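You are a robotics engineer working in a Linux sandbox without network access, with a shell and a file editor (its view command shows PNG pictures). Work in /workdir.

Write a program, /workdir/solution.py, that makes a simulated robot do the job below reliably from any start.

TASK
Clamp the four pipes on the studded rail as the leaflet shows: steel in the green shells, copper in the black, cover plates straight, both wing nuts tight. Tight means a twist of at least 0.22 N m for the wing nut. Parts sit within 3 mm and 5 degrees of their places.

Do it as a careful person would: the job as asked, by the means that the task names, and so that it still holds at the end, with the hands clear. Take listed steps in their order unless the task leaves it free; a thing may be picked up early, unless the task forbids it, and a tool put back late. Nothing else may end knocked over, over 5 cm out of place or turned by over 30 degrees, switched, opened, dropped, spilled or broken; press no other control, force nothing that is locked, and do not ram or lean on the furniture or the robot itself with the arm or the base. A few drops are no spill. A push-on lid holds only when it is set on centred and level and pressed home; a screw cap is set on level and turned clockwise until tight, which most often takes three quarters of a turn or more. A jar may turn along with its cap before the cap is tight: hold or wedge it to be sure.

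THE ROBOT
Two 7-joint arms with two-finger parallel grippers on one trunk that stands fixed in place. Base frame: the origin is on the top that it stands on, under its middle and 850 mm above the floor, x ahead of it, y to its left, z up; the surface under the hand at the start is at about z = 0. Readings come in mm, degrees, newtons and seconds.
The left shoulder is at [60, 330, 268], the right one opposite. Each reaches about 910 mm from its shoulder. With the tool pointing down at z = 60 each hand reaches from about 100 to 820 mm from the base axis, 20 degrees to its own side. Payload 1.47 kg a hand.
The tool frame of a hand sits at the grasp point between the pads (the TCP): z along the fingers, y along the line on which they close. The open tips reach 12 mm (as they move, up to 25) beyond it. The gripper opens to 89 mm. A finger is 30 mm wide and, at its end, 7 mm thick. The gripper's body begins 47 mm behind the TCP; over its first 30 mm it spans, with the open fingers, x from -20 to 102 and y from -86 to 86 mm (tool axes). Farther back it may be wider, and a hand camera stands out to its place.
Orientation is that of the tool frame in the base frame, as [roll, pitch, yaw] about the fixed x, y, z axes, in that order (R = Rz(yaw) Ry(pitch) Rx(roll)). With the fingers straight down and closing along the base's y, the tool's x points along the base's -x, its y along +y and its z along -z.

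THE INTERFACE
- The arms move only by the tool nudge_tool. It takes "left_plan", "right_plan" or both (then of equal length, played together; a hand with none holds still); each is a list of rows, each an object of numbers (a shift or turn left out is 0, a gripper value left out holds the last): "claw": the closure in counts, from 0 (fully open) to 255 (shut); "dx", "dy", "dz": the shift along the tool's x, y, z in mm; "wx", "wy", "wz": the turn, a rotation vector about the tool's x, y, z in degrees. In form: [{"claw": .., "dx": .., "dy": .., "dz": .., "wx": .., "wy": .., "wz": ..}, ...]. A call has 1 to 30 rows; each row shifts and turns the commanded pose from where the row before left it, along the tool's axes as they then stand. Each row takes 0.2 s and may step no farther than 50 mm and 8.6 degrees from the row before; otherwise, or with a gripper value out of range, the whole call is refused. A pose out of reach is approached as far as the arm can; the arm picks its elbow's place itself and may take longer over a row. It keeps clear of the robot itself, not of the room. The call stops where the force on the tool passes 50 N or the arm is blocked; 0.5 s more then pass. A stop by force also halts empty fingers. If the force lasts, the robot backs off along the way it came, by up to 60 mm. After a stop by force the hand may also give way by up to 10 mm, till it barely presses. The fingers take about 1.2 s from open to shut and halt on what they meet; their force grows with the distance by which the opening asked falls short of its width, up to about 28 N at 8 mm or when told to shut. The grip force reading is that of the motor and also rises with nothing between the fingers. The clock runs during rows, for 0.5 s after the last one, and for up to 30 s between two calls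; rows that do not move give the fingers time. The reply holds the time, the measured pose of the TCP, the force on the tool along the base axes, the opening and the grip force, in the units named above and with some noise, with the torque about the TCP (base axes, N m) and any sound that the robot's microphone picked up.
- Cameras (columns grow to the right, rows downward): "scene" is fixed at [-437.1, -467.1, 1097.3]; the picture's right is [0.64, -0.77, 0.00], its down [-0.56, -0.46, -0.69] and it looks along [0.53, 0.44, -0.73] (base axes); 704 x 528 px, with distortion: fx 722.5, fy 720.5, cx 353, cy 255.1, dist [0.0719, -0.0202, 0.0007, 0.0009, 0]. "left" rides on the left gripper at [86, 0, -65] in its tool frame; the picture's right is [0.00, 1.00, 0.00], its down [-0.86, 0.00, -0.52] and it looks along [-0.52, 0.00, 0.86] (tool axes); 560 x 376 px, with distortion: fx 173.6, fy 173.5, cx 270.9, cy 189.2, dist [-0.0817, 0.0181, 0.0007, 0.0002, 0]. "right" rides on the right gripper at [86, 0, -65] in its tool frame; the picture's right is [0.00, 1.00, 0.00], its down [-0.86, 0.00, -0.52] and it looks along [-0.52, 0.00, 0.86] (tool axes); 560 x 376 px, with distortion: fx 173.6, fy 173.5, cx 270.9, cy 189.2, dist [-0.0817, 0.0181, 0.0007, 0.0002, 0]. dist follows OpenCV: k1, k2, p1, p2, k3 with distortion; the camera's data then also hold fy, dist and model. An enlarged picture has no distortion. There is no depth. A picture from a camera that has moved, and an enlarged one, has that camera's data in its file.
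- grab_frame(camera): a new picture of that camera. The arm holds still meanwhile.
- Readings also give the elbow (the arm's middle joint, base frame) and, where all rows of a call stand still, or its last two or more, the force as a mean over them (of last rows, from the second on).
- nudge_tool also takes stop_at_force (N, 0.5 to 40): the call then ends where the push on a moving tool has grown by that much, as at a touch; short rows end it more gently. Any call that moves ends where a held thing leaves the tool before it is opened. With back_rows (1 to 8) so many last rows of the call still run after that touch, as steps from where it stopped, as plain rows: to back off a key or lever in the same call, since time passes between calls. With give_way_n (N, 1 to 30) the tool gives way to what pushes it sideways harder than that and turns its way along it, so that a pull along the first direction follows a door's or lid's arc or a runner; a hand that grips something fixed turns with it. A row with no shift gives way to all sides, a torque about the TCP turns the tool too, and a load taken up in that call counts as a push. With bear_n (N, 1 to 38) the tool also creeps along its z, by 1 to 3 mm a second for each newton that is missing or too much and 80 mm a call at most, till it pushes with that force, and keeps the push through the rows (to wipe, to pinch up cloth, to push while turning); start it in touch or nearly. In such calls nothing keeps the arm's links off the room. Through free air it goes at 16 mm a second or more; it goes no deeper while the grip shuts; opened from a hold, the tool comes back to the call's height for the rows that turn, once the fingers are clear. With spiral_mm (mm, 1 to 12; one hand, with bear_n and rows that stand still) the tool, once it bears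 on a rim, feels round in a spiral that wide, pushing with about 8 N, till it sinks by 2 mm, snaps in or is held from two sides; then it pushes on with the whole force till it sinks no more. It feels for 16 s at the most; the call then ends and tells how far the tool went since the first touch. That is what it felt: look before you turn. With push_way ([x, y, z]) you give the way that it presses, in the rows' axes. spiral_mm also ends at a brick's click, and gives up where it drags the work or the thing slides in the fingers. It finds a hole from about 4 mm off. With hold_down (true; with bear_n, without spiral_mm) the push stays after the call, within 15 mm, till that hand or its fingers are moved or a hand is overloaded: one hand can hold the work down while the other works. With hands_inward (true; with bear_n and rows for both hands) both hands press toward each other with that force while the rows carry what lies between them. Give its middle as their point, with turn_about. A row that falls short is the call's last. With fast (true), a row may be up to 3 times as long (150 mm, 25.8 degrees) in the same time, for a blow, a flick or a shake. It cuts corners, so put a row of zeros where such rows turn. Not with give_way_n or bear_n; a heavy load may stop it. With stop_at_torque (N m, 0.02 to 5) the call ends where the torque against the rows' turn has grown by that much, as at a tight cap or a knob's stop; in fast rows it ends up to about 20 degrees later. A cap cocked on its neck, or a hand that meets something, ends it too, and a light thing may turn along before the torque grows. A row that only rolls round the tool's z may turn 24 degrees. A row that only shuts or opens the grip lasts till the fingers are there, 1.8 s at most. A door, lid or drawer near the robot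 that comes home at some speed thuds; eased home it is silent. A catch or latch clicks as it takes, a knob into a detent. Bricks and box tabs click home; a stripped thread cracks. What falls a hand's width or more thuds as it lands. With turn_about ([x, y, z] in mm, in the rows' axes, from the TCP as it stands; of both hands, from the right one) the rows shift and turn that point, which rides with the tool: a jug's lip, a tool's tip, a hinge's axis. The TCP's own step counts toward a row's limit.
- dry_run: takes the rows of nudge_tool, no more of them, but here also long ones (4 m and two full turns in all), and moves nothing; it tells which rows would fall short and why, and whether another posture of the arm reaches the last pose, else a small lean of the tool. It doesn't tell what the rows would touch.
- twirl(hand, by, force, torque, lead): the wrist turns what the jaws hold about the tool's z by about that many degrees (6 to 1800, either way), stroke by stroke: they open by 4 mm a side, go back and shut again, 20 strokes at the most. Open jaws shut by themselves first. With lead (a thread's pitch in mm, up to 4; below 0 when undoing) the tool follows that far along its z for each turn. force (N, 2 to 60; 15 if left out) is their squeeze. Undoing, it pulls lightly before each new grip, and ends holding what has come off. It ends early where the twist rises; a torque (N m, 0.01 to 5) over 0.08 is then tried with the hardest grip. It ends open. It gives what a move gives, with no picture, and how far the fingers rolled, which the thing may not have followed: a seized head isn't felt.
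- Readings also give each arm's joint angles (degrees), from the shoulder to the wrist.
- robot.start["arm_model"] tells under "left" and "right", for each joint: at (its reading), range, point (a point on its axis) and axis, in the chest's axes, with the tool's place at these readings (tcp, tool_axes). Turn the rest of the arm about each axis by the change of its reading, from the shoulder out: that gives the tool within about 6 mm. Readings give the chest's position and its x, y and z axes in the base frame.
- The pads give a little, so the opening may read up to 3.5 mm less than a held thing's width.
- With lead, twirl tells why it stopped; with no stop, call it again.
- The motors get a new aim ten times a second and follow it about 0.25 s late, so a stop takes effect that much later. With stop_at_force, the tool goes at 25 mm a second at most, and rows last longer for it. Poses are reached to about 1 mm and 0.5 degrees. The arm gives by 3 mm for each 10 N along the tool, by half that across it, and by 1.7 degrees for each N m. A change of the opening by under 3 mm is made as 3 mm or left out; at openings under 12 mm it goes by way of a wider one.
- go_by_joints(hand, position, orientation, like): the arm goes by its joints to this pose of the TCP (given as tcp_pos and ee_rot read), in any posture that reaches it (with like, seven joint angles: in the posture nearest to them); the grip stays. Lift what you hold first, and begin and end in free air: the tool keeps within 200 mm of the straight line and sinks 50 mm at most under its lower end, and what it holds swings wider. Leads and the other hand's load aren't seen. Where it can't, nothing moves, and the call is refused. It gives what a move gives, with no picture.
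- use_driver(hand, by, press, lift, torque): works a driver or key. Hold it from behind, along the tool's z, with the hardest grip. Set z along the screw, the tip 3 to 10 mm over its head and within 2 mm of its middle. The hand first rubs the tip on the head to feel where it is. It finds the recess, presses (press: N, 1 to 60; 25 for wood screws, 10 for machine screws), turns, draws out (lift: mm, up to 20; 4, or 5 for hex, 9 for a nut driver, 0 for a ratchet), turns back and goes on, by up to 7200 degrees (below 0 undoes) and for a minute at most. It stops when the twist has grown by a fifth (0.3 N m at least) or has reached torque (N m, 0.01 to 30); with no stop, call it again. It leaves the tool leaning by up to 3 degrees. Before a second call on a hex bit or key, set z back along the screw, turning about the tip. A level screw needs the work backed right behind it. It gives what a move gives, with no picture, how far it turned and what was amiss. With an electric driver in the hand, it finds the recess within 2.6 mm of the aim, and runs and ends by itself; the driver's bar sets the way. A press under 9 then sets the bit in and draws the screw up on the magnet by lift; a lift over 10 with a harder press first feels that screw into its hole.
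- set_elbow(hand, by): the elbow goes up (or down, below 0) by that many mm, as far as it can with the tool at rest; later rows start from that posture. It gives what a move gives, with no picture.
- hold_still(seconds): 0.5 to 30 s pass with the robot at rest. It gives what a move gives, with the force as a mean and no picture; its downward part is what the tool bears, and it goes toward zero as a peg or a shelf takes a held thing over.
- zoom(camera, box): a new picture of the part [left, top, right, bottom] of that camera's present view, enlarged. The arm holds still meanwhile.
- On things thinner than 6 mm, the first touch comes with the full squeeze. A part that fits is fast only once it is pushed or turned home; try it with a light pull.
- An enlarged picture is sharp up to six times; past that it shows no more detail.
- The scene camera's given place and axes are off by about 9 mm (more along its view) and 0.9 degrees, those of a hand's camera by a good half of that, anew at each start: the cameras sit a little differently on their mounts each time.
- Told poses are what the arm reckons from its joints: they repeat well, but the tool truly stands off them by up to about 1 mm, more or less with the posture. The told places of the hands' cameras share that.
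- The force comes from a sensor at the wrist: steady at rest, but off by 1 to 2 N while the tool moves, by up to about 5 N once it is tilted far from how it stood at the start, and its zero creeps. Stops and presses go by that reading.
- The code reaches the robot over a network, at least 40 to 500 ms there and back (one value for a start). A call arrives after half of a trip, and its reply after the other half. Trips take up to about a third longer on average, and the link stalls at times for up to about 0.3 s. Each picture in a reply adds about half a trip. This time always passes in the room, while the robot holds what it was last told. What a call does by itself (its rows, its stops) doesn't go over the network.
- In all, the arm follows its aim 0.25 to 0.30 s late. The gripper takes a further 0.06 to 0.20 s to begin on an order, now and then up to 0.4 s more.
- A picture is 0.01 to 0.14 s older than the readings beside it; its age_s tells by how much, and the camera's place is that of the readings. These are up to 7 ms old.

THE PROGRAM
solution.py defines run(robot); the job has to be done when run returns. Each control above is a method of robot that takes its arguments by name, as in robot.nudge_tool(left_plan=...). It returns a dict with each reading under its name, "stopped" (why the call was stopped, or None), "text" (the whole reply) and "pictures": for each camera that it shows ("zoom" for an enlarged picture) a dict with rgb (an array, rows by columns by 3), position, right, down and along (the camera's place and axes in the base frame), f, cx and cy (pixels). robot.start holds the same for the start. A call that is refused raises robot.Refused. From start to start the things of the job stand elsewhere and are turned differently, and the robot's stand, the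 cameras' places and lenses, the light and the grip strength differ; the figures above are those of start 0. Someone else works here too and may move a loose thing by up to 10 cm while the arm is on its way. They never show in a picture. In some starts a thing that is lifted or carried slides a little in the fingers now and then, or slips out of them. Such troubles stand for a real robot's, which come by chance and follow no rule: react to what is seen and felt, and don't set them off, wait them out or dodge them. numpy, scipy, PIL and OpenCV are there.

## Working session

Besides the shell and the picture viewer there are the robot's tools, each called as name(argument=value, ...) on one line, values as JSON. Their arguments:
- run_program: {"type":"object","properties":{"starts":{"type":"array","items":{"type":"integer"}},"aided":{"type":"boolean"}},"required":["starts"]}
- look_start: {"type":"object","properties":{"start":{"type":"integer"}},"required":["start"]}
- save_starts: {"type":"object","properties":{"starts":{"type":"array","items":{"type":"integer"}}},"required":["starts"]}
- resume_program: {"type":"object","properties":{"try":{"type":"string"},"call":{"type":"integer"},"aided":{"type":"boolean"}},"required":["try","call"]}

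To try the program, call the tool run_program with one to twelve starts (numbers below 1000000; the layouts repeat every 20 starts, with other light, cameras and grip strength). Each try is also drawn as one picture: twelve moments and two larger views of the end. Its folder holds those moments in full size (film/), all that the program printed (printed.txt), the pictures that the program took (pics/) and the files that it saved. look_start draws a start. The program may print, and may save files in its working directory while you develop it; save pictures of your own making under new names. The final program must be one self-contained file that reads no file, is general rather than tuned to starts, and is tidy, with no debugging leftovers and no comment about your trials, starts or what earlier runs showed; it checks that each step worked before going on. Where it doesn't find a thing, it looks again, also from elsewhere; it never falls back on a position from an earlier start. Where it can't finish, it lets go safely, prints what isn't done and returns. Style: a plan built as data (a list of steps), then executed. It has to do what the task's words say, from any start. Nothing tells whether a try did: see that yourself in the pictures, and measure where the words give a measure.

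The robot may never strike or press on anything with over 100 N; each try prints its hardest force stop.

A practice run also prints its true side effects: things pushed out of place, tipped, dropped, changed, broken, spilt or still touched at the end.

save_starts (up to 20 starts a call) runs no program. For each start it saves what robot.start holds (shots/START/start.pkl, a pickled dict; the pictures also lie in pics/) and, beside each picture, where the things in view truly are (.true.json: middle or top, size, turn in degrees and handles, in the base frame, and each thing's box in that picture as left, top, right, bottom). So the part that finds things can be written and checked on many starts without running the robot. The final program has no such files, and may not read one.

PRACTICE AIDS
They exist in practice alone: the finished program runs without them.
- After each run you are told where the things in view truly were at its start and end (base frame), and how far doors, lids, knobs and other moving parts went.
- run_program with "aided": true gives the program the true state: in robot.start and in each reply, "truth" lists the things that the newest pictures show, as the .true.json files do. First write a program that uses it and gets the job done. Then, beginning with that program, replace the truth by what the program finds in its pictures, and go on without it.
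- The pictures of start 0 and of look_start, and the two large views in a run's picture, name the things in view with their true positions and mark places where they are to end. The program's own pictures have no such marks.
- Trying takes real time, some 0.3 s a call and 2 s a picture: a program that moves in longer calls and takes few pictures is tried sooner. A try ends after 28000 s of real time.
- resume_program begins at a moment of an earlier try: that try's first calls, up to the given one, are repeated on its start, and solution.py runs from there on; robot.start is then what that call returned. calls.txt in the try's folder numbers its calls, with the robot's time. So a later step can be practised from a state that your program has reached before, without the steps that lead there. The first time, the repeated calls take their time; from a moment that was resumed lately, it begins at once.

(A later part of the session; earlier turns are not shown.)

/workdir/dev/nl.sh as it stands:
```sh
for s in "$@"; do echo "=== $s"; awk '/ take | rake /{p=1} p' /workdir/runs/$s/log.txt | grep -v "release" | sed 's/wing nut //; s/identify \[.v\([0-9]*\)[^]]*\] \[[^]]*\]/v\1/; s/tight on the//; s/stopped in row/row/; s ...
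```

```bash
cd /workdir; bash dev/nl.sh 029_start111 029_start113 029_start116 | grep -v "in hand" | cut -c1-130;  bash dev/nl.sh 029_start110 | head -32 | cut -c1-130
```

```text
=== 029_start111
 take 33 [-120.5 -302.7 8. ] left stage w 10.5 o 26 at [ 0. 4.8 -5.2] lean 0 -> 0 goal [ -30. -235. 20.] tip 90
 v024 -> [-121.6 -298.5 8. ] yaw -54.1 up [-0. 1. 0.] q 0.41 err [-1.6 2.5 0. ] (yaw -55.0 tilt 90)
 gap 9.9 force [-0.4 0.3 0.5] [-0.2 0. -0.2 0. -0. 0. ]
 move 48 f3 [ -0.1 -0.2 -12.1] turn 0 gap 10 F [ 0. -0.4 0.3] 2.4s row 8 
 v027 -> [ -31.8 -235.8 20. ] yaw 0.1 up [-0. 1. 0.] q 0.51 err [-2.8 0.2 0. ] (yaw 0.0 tilt 90)
 take 51 [ 244.3 -282.8 20. ] right stage w 10.5 o 26 at [ 0. 3.1 -5.2] lean 0 -> 0 goal [ 225. -385. 20.] tip 90
 v028 -> [ 245.2 -285.7 20. ] yaw -140.6 up [ 0. 1. -0.] q 0.84 err [ 0.2 -1.7 0. ] (yaw -141.0 tilt 90)
 gap 9.9 force [ 0.3 -0.3 0.4] [-0.4 0. -0.2 0. -0.2 0. ]
 move 65 f3 [ 0.4 0.1 -11.8] turn -0 gap 10 F [ 0.1 -0.1 1. ] 2.4s row 8 
 v031 -> [ 223.8 -383.9 20. ] yaw 135.1 up [0. 1. 0.] q 0.79 err [-0.2 -1.9 0. ] (yaw 135.0 tilt 90)
 take 68 [ 223.8 -383.9 20. ] right stage w 40.8 o 57 at [ 0. -7.3 4.5] lean 0 -> 64 goal [ 240. -295. 24.9] tip 26
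 v032 -> [ 223.9 -383.6 20. ] yaw 135.2 up [0. 1. 0.] q 0.68 err [-0.1 -1.6 0. ] (yaw 135.0 tilt 90)
 gap 40.3 force [0.1 0.1 1. ] [ 0.3 0. -0.2 0. -0.2 0. ]
 move 82 f3 [ 0. 0.1 -12.5] turn 0 gap 40 F [0.4 0.1 0.8] 2.5s row 8 
 v035 -> [ 240.9 -299.3 22.5] yaw -17.3 up [-0. 0. 1.] q 0.57 err [-0.1 -0.3 -0.5] (yaw 163.0 tilt 0)
## 128 call 86 ready
 take 86 [ -31.8 -235.8 20. ] left stage w 40.8 o 57 at [ 0. -7.3 12.5] lean 0 -> 64 goal [ 225. -385. 24.9] tip 26
 v036 -> [ -29.1 -231.7 20. ] yaw 1.4 up [-0. 1. 0.] q 0.50 err [-0.1 4.3 0. ] (yaw 0.0 tilt 90)
 gap 40.3 force [0.2 0.3 0.6] [ 0. 0. -0.4 0. 0.1 -0. ]
 v039 -> [ 218.4 -385. 22.5] yaw 106.2 up [-0. 0. 1.] q 0.67 err [-3.6 0. -0.5] (yaw 106.0 tilt 0)
## 168 call 108 ready
=== 029_start113
 take 29 [ 255.2 -393.6 20. ] right stage w 40.8 o 57 at [-0. -7.3 11.5] lean 0 -> 64 goal [ 225. -385. 24.9] tip 26
 v022 -> [ 256.6 -393.4 20. ] yaw -117.1 up [-0. 1. -0.] q 0.72 err [0.6 0.6 0. ] (yaw -117.0 tilt 90)
 gap 41.3 force [ 0.2 -0.1 0.4] [-0.1 0. 0.2 0. -0.1 0. ]
 move 43 f3 [ 0.5 -0.4 -12.4] turn 0 gap 41 F [-0.3 -0.1 0.7] 2.6s row 8 
 v025 -> [ 220.7 -389.6 22.5] yaw 134.2 up [0. 0. 1.] q 0.51 err [-0.3 0.4 -0.5] (yaw 135.0 tilt 0)
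## 66 call 47 ready
 take 47 [ 185.3 -445. 7. ] right stage w 10.5 o 26 at [ 0. 3.1 -5.2] lean 30 -> 0 goal [ 135. -385. 20.] tip 90
 v026 -> [ 186.7 -444.1 7. ] yaw 43.6 up [-0. 0.87 -0.5 ] q 0.58 err [ 0.7 0.9 -0. ] (yaw 44.0 tilt 119)
 gap 10.1 force [-0.4 -0.1 0.5] [ 0.1 0. -0.2 0. -0. 0. ]
 move 60 f3 [ 0.4 -0.7 -12.4] turn -0 gap 10 F [ 0.1 -0.4 0.7] 2.4s row 8 
 v029 -> [ 136.5 -384.5 20. ] yaw 46.2 up [0. 1. 0.] q 0.81 err [0.5 0.5 0. ] (yaw 45.0 tilt 90)
 take 63 [ 136.5 -384.5 20. ] right stage w 40.8 o 57 at [-0. -7.3 11.5] lean 0 -> 64 goal [ 135. -385. 24.9] tip 26
 v030 -> [ 136.5 -384.8 20. ] yaw 44.9 up [0. 1. 0.] q 0.73 err [0.5 0.2 0. ] (yaw 45.0 tilt 90)
 gap 40.3 force [-0.2 -0.2 0.6] [ 0. 0. -0. 0. 0.1 0. ]
REFUSED go_by_joints was refused: it found no way there; nothing moved {'hand': 'right', 'position': [426.9302095317346, -278.0697
REFUSED go_by_joints was refused: it found no way there; nothing moved {'hand': 'right', 'position': [426.9302095317346, -278.0697
## 112 call 74 right stud: the right arm finds no free way
 move 79 f3 [ 0. -0.2 -12.2] turn 0 gap 40 F [ 0. -0.1 0.9] 2.5s row 8 
 v033 -> [ 135.8 -385.6 20. ] yaw 45.2 up [0. 1. 0.] q 0.70 err [-0.2 -0.6 0. ] (yaw 45.0 tilt 90)
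 take 82 [ 135.8 -385.6 20. ] right stage w 40.8 o 57 at [ 0. 3.7 -7. ] lean 45 -> 19 goal [ 135. -385. 24.9] tip 26
 v034 -> [ 136.3 -384.6 20. ] yaw 45.4 up [0. 1. 0.] q 0.57 err [0.3 0.4 0. ] (yaw 45.0 tilt 90)
 gap 40.3 force [-0.6 0. 0.7] [ 0.4 0. -0.3 0. -0.1 0. ]
 move 94 f3 [ 0.3 -0.1 -12.4] turn 0 gap 40 F [-0.4 0. 0.6] 2.4s row 8 
 v037 -> [ 139.4 -390.7 22.5] yaw 23.7 up [-0. 0. 1.] q 0.61 err [ 0.4 0.3 -0.5] (yaw -156.0 tilt 0)
## 154 call 98 ready
=== 029_start116
 take 28 [ 64.5 -432.1 10.1] right stage w 10.5 o 26 at [10.7 6.4 -5.2] lean 16 -> 15 goal [ 240. -295. 20.] tip 90
 v022 -> [ 63.5 -432.3 8. ] yaw -162.1 up [ 0. 1. -0.] q 0.55 err [ 0.5 -0.3 -1. ] (yaw -166.0 tilt 79)
## 36 call 33 left stud: the wing nut needs another grip
 take 33 [ 63.5 -432.3 8. ] right stage w 10.5 o 26 at [ 0. 4.8 -5.2] lean 0 -> 0 goal [ 240. -295. 20.] tip 90
 v023 -> [ 62.3 -432.4 9.8] yaw -165.8 up [-0.39 0.9 0.18] q 0.36 err [-0.7 -0.4 0.8] (yaw -166.0 tilt 79)
## 43 call 35 left stud: the wing nut needs another grip
 take 35 [ 62.3 -432.4 9.8] right stage w 10.5 o 26 at [10.7 6.4 -5.2] lean 13 -> 15 goal [ 150. -385. 20.] tip 90
 v024 -> [ 62.3 -432.7 9.9] yaw -166.3 up [-0.4 0.89 0.2 ] q 0.35 err [-0.7 -0.7 0.9] (yaw -166.0 tilt 79)
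 gap 9.9 force [ 0.1 0. -0.1] [-0.2 0. 0. 0. -0. 0. ]
REFUSED go_by_joints was refused: it found no way there; nothing moved {'hand': 'right', 'position': [517.7123112918692, -225.7974
REFUSED go_by_joints was refused: it found no way there; nothing moved {'hand': 'right', 'position': [514.487578171873, -219.58538
REFUSED go_by_joints was refused: it found no way there; nothing moved {'hand': 'right', 'position': [520.071650417093, -231.51705
REFUSED go_by_joints was refused: it found no way there; nothing moved {'hand': 'right', 'position': [510.3526415236654, -212.9067
REFUSED go_by_joints was refused: it found no way there; nothing moved {'hand': 'right', 'position': [517.7123112918692, -225.7974
REFUSED go_by_joints was refused: it found no way there; nothing moved {'hand': 'right', 'position': [514.487578171873, -219.58538
REFUSED go_by_joints was refused: it found no way there; nothing moved {'hand': 'right', 'position': [520.071650417093, -231.51705
REFUSED go_by_joints was refused: it found no way there; nothing moved {'hand': 'right', 'position': [510.3526415236654, -212.9067
## 58 call 50 left stud: the right arm finds no free way
 move 55 f3 [ -0.5 -0.3 -11.9] turn 0 gap 10 F [-0.5 0.1 0.8] 2.3s row 8 
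 v027 -> [ 62.5 -432.5 10.5] yaw -166.8 up [-0.41 0.89 0.2 ] q 0.36 err [-0.5 -0.5 1.5] (yaw -166.0 tilt 79)
 take 59 [ 62.5 -432.5 10.5] right stage w 20.9 o 29 at [-1. 1.7 0. ] lean 13 -> 30 goal [ 150. -385. 20.] tip 90
 v028 -> [ 66.3 -431.7 11.7] yaw -167.9 up [-0.54 0.82 0.21] q 0.36 err [3.3 0.3 2.7] (yaw -166.0 tilt 79)
 gap 19.1 force [-0.2 -5.8 -0.1] [1.6 0. 0.3 0. 0.3 0. ]
 move 67 {} [ 0. 2.4 38. ] turn 0 gap 0 F [0.2 0. 0.1] 1.2s row 3 (right hand): the held thing left the tool; the comma
## 83 call 67 left stud: the wing nut slipped out of the fingers
 v031 -> [ 59.1 -431.7 10.7] yaw -155.5 up [-0.44 0.85 0.29] q 0.48 err [-2.9 -1.7 0.7] (yaw -154.0 tilt 76)
 take 71 [ 59.1 -431.7 10.7] right stage w 10.5 o 18 at [10.7 6.4 -5.2] lean 21 -> 15 goal [ 150. -385. 20.] tip 90
 v032 -> [ 60.8 -430.7 10.7] yaw -155.5 up [-0.44 0.85 0.28] q 0.50 err [-1.2 -0.7 0.7] (yaw -154.0 tilt 76)
 gap 9.9 force [0.3 0.2 0. ] [0.3 0. 0.5 0. 0.3 0. ]
REFUSED go_by_joints was refused: it found no way there; nothing moved {'hand': 'right', 'position': [557.3687683313635, -360.6303
REFUSED go_by_joints was refused: it found no way there; nothing moved {'hand': 'right', 'position': [556.0615262771993, -356.0498
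REFUSED go_by_joints was refused: it found no way there; nothing moved {'hand': 'right', 'position': [559.1749228125791, -366.1195
REFUSED go_by_joints was refused: it found no way there; nothing moved {'hand': 'right', 'position': [555.5095435860082, -353.0310
REFUSED go_by_joints was refused: it found no way there; nothing moved {'hand': 'right', 'position': [520.4182395142559, -322.1680
REFUSED go_by_joints was refused: it found no way there; nothing moved {'hand': 'right', 'position': [519.0840375492115, -321.8557
REFUSED go_by_joints was refused: it found no way there; nothing moved {'hand': 'right', 'position': [522.2566997954976, -322.8734
REFUSED go_by_joints was refused: it found no way there; nothing moved {'hand': 'right', 'position': [518.4370825858754, -321.8281
## 104 call 88 left stud: the right arm finds no free way
 move 93 f3 [ -0.2 -0.6 -12. ] turn -0 gap 10 F [0.4 0. 0.5] 2.4s row 8 
 v035 -> [ 60.7 -430.6 10.4] yaw -155.6 up [-0.44 0.86 0.27] q 0.47 err [-0.3 -0.6 0.4] (yaw -155.0 tilt 76)
 take 97 [ 60.7 -430.6 10.4] right stage w 10.5 o 26 at [10.7 6.4 -5.2] lean 20 -> 15 goal [ 240. -295. 20.] tip 90
 v036 -> [ 62.3 -429.3 10.5] yaw -153.4 up [-0.4 0.87 0.29] q 0.63 err [1.3 0.7 0.5] (yaw -155.0 tilt 76)
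 gap 9.9 force [0.2 0.2 0.2] [ 0.3 0. -0.5 0. 0.1 0. ]
REFUSED go_by_joints was refused: it found no way there; nothing moved {'hand': 'right', 'position': [524.1008564170521, -175.2882
REFUSED go_by_joints was refused: it found no way there; nothing moved {'hand': 'right', 'position': [523.0015076839877, -174.8763
REFUSED go_by_joints was refused: it found no way there; nothing moved {'hand': 'right', 'position': [524.937939054056, -175.77128
REFUSED go_by_joints was refused: it found no way there; nothing moved {'hand': 'right', 'position': [546.468899650588, -211.06289
REFUSED go_by_joints was refused: it found no way there; nothing moved {'hand': 'right', 'position': [536.7984717147513, -207.3673
REFUSED go_by_joints was refused: it found no way there; nothing moved {'hand': 'right', 'position': [539.7659429876097, -208.0303
REFUSED go_by_joints was refused: it found no way there; nothing moved {'hand': 'right', 'position': [535.0708255622477, -207.3201
REFUSED go_by_joints was refused: it found no way there; nothing moved {'hand': 'right', 'position': [546.468899650588, -211.06289
## 131 call 113 left stud: the right arm finds no free way
 move 118 f3 [ 0.3 0.1 -11.7] turn 0 gap 10 F [0.5 0.1 0.5] 2.4s row 8 
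 v039 -> [ 61.9 -429.4 10.7] yaw -152.7 up [-0.4 0.87 0.3 ] q 0.64 err [0.9 0.6 0.7] (yaw -154.0 tilt 75)
 take 122 [ 61.9 -429.4 10.7] right stage w 10.5 o 26 at [10.7 6.4 -5.2] lean 20 -> 15 goal [ 240. -295. 20.] tip 90
 v040 -> [ 62.4 -429.4 11. ] yaw -152.3 up [-0.4 0.87 0.3 ] q 0.64 err [1.4 0.6 1. ] (yaw -154.0 tilt 75)
 gap 9.9 force [0.4 0.3 0.3] [0. 0. 0.1 0. 0.2 0. ]
REFUSED go_by_joints was refused: it found no way there; nothing moved {'hand': 'right', 'position': [479.1956017599023, -139.7999
REFUSED go_by_joints was refused: it found no way there; nothing moved {'hand': 'right', 'position': [533.4301187056385, -159.3654
REFUSED go_by_joints was refused: it found no way there; nothing moved {'hand': 'right', 'position': [479.1949597580549, -139.7998
REFUSED go_by_joints was refused: it found no way there; nothing moved {'hand': 'right', 'position': [533.820589814995, -159.53038
REFUSED go_by_joints was refused: it found no way there; nothing moved {'hand': 'right', 'position': [532.952626971384, -159.28726
REFUSED go_by_joints was refused: it found no way there; nothing moved {'hand': 'right', 'position': [533.4301187056385, -159.3654
REFUSED go_by_joints was refused: it found no way there; nothing moved {'hand': 'right', 'position': [531.7728917545297, -159.3553
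REFUSED go_by_joints was refused: it found no way there; nothing moved {'hand': 'right', 'position': [533.8193388102187, -159.5297
## 158 call 139 left stud: the right arm finds no free way
 move 144 f3 [-0.7 0.4 -8.1] turn 0 gap 10 F [ 0.4 0.2 -0.3] 1.9s row 6 
 v043 -> [ 62.4 -429.5 10.7] yaw -151.4 up [-0.41 0.87 0.29] q 0.64 err [0.4 0.5 0.7] (yaw -152.0 tilt 75)
 take 148 [ 62.4 -429.5 10.7] right stage w 10.5 o 26 at [10.7 6.4 -5.2] lean 20 -> 15 goal [ 150. -385. 20.] tip 90
 v044 -> [ 61.1 -430.7 10.6] yaw -153.2 up [-0.44 0.85 0.28] q 0.50 err [-0.9 -0.7 0.6] (yaw -152.0 tilt 75)
 gap 9.9 force [ 0.3 0.4 -0.2] [ 0. 0. -0.3 0. 0.3 0. ]
REFUSED go_by_joints was refused: it found no way there; nothing moved {'hand': 'right', 'position': [558.3057671676811, -344.5709
REFUSED go_by_joints was refused: it found no way there; nothing moved {'hand': 'right', 'position': [558.1325624294351, -341.9847
REFUSED go_by_joints was refused: it found no way there; nothing moved {'hand': 'right', 'position': [559.4238755025616, -348.1976
REFUSED go_by_joints was refused: it found no way there; nothing moved {'hand': 'right', 'position': [558.5711118412032, -339.4403
REFUSED go_by_joints was refused: it found no way there; nothing moved {'hand': 'right', 'position': [521.1732416286193, -317.9314
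REFUSED go_by_joints was refused: it found no way there; nothing moved {'hand': 'right', 'position': [520.7571924309268, -318.1495
REFUSED go_by_joints was refused: it found no way there; nothing moved {'hand': 'right', 'position': [522.425644719322, -317.71612
REFUSED go_by_joints was refused: it found no way there; nothing moved {'hand': 'right', 'position': [520.7951805460294, -318.3011
## 187 call 164 left stud: the right arm finds no free way
 move 169 f3 [ -0.1 -0.6 -11.9] turn 0 gap 10 F [0.2 0.8 0.9] 2.4s row 8 
 v047 -> [ 60.8 -430.6 10.4] yaw -153.5 up [-0.44 0.85 0.28] q 0.57 err [-0.2 -0.6 0.4] (yaw -153.0 tilt 75)
## 199 call 173 FAILED every attempt failed
 rake 173 [ 60.8 -430.6 10.4] left by [ 15. -26. 0.] tool z [ 0.48 -0.13 -0.87] y [0.26 0.97 0. ] tip z 14.0
 v048 -> [ 62.2 -431.5 9.8] yaw -153.8 up [-0.42 0.88 0.22] q 0.59 err [ 1.2 -1.5 -0.2] (yaw -153.0 tilt 75)
 v049 -> [ 69. -444.2 10.5] yaw 5.5 up [ 0. -0. 1.] q 0.43 err [-1. -1.2 -0.5] (yaw -174.0 tilt 0)
 raked to [ 69. -444.2 10.5]
## 227 call 189 ready
=== 029_start110
 take 32 [ -22.5 -445.2 8. ] left stage w 10.5 o 18 at [-12. 3.1 -5.2] lean 0 -> 0 goal [ 30. -250. 20.] tip 90
 v025 -> [ -23.2 -439.1 8. ] yaw 48.2 up [-0. 1. 0.] q 0.54 err [-0.2 -0.1 0. ] (yaw 47.0 tilt 90)
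## 55 call 37 left stud: the wing nut needs another grip
 take 37 [ -23.2 -439.1 8. ] left stage w 10.5 o 26 at [ 0. 4.8 -5.2] lean 0 -> 0 goal [ 30. -250. 20.] tip 90
 v026 -> [ -23.7 -438.9 8. ] yaw 48.3 up [-0. 1. 0.] q 0.67 err [-0.7 0.1 0. ] (yaw 47.0 tilt 90)
 gap 9.9 force [ 1. -0.4 0.6] [ 0.1 0. -0.4 0. 0. 0. ]
 in hand 27 [-0. -5.5 0.2] [-0.1 0.2 0. ] gap 9.9 err [0.4 0.1 0. ] (yaw 47.0 tilt 91)
 in hand 28 [-0. -5.5 0.2] [ 0.7 -0. 0.1] gap 9.9 err [-0.1 -0.5 -0.2] (yaw 179.0 tilt 91)
 move 50 f3 [ 0.4 -0.5 -12.1] turn 0 gap 10 F [ 0.4 -0.2 0.4] 2.5s row 8 
 v029 -> [ 32.1 -251.1 20. ] yaw -179.5 up [-0. 1. 0.] q 0.56 err [ 0.1 -0.1 0. ] (yaw -180.0 tilt 90)
 take 53 [ 269. -355.6 20. ] right stage w 10.5 o 26 at [ 0. 3.1 -5.2] lean 0 -> 0 goal [ 225. -385. 20.] tip 90
 v030 -> [ 253.1 -349.5 20. ] yaw 152.8 up [-0. 1. 0.] q 0.39 err [-6.9 4.5 0. ] (yaw 143.0 tilt 90)
## 99 call 58 left stud: the wing nut needs another grip
 take 58 [ 253.1 -349.5 20. ] right stage w 40.8 o 57 at [ 0. 0.6 13.5] lean 30 -> 30 goal [ 225. -385. 20.] tip 90
 v031 -> [ 265.5 -343.2 20. ] yaw 146.8 up [-0. 1. -0.] q 0.21 err [ 5.5 10.8 0. ] (yaw 143.0 tilt 90)
## 106 call 61 left stud: the wing nut is not where it was
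 v033 -> [ 263.5 -350.4 20. ] yaw 142.8 up [0. 1. 0.] q 0.32 err [3.5 3.6 0. ] (yaw 143.0 tilt 90)
 take 64 [ 263.5 -350.4 20. ] right stage w 10.5 o 26 at [ 0. 3.1 -5.2] lean 0 -> 0 goal [ 225. -385. 20.] tip 90
 v034 -> [ 268.7 -361. 20. ] yaw 147.8 up [0. 1. 0.] q 0.56 err [ 8.7 -7. 0. ] (yaw 143.0 tilt 90)
## 120 call 67 left stud: the wing nut needs another grip
 take 67 [ 268.7 -361. 20. ] right stage w 10.5 o 26 at [ 0. 3.1 -5.2] lean 0 -> 0 goal [ 225. -385. 20.] tip 90
 v035 -> [ 256. -351.1 20. ] yaw 150.9 up [0. 1. 0.] q 0.28 err [-4. 2.9 0. ] (yaw 143.0 tilt 90)
## 127 call 69 left stud: the wing nut is not where it was
 v037 -> [ 255.4 -350.2 20. ] yaw 142.5 up [-0. 1. 0.] q 0.76 err [-4.6 3.8 0. ] (yaw 143.0 tilt 90)
 take 72 [ 255.4 -350.2 20. ] right stage w 40.8 o 49 at [ 0. -2.7 -7.6] lean 0 -> 0 goal [ 225. -310. 20.] tip 90
 v038 -> [ 268.4 -347.6 20. ] yaw 141.4 up [0. 1. 0.] q 0.38 err [8.4 6.4 0. ] (yaw 143.0 tilt 90)
## 137 call 75 left stud: the wing nut needs another grip
 take 75 [ 268.4 -347.6 20. ] right stage w 10.5 o 26 at [ 0. 3.1 -5.2] lean 0 -> 0 goal [ 225. -385. 20.] tip 90
 v039 -> [ 267.8 -361.2 20. ] yaw 148.6 up [0. 1. 0.] q 0.56 err [ 7.8 -7.2 0. ] (yaw 143.0 tilt 90)
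## 148 call 78 left stud: the wing nut needs another grip
## 148 call 78 FAILED every attempt failed
```

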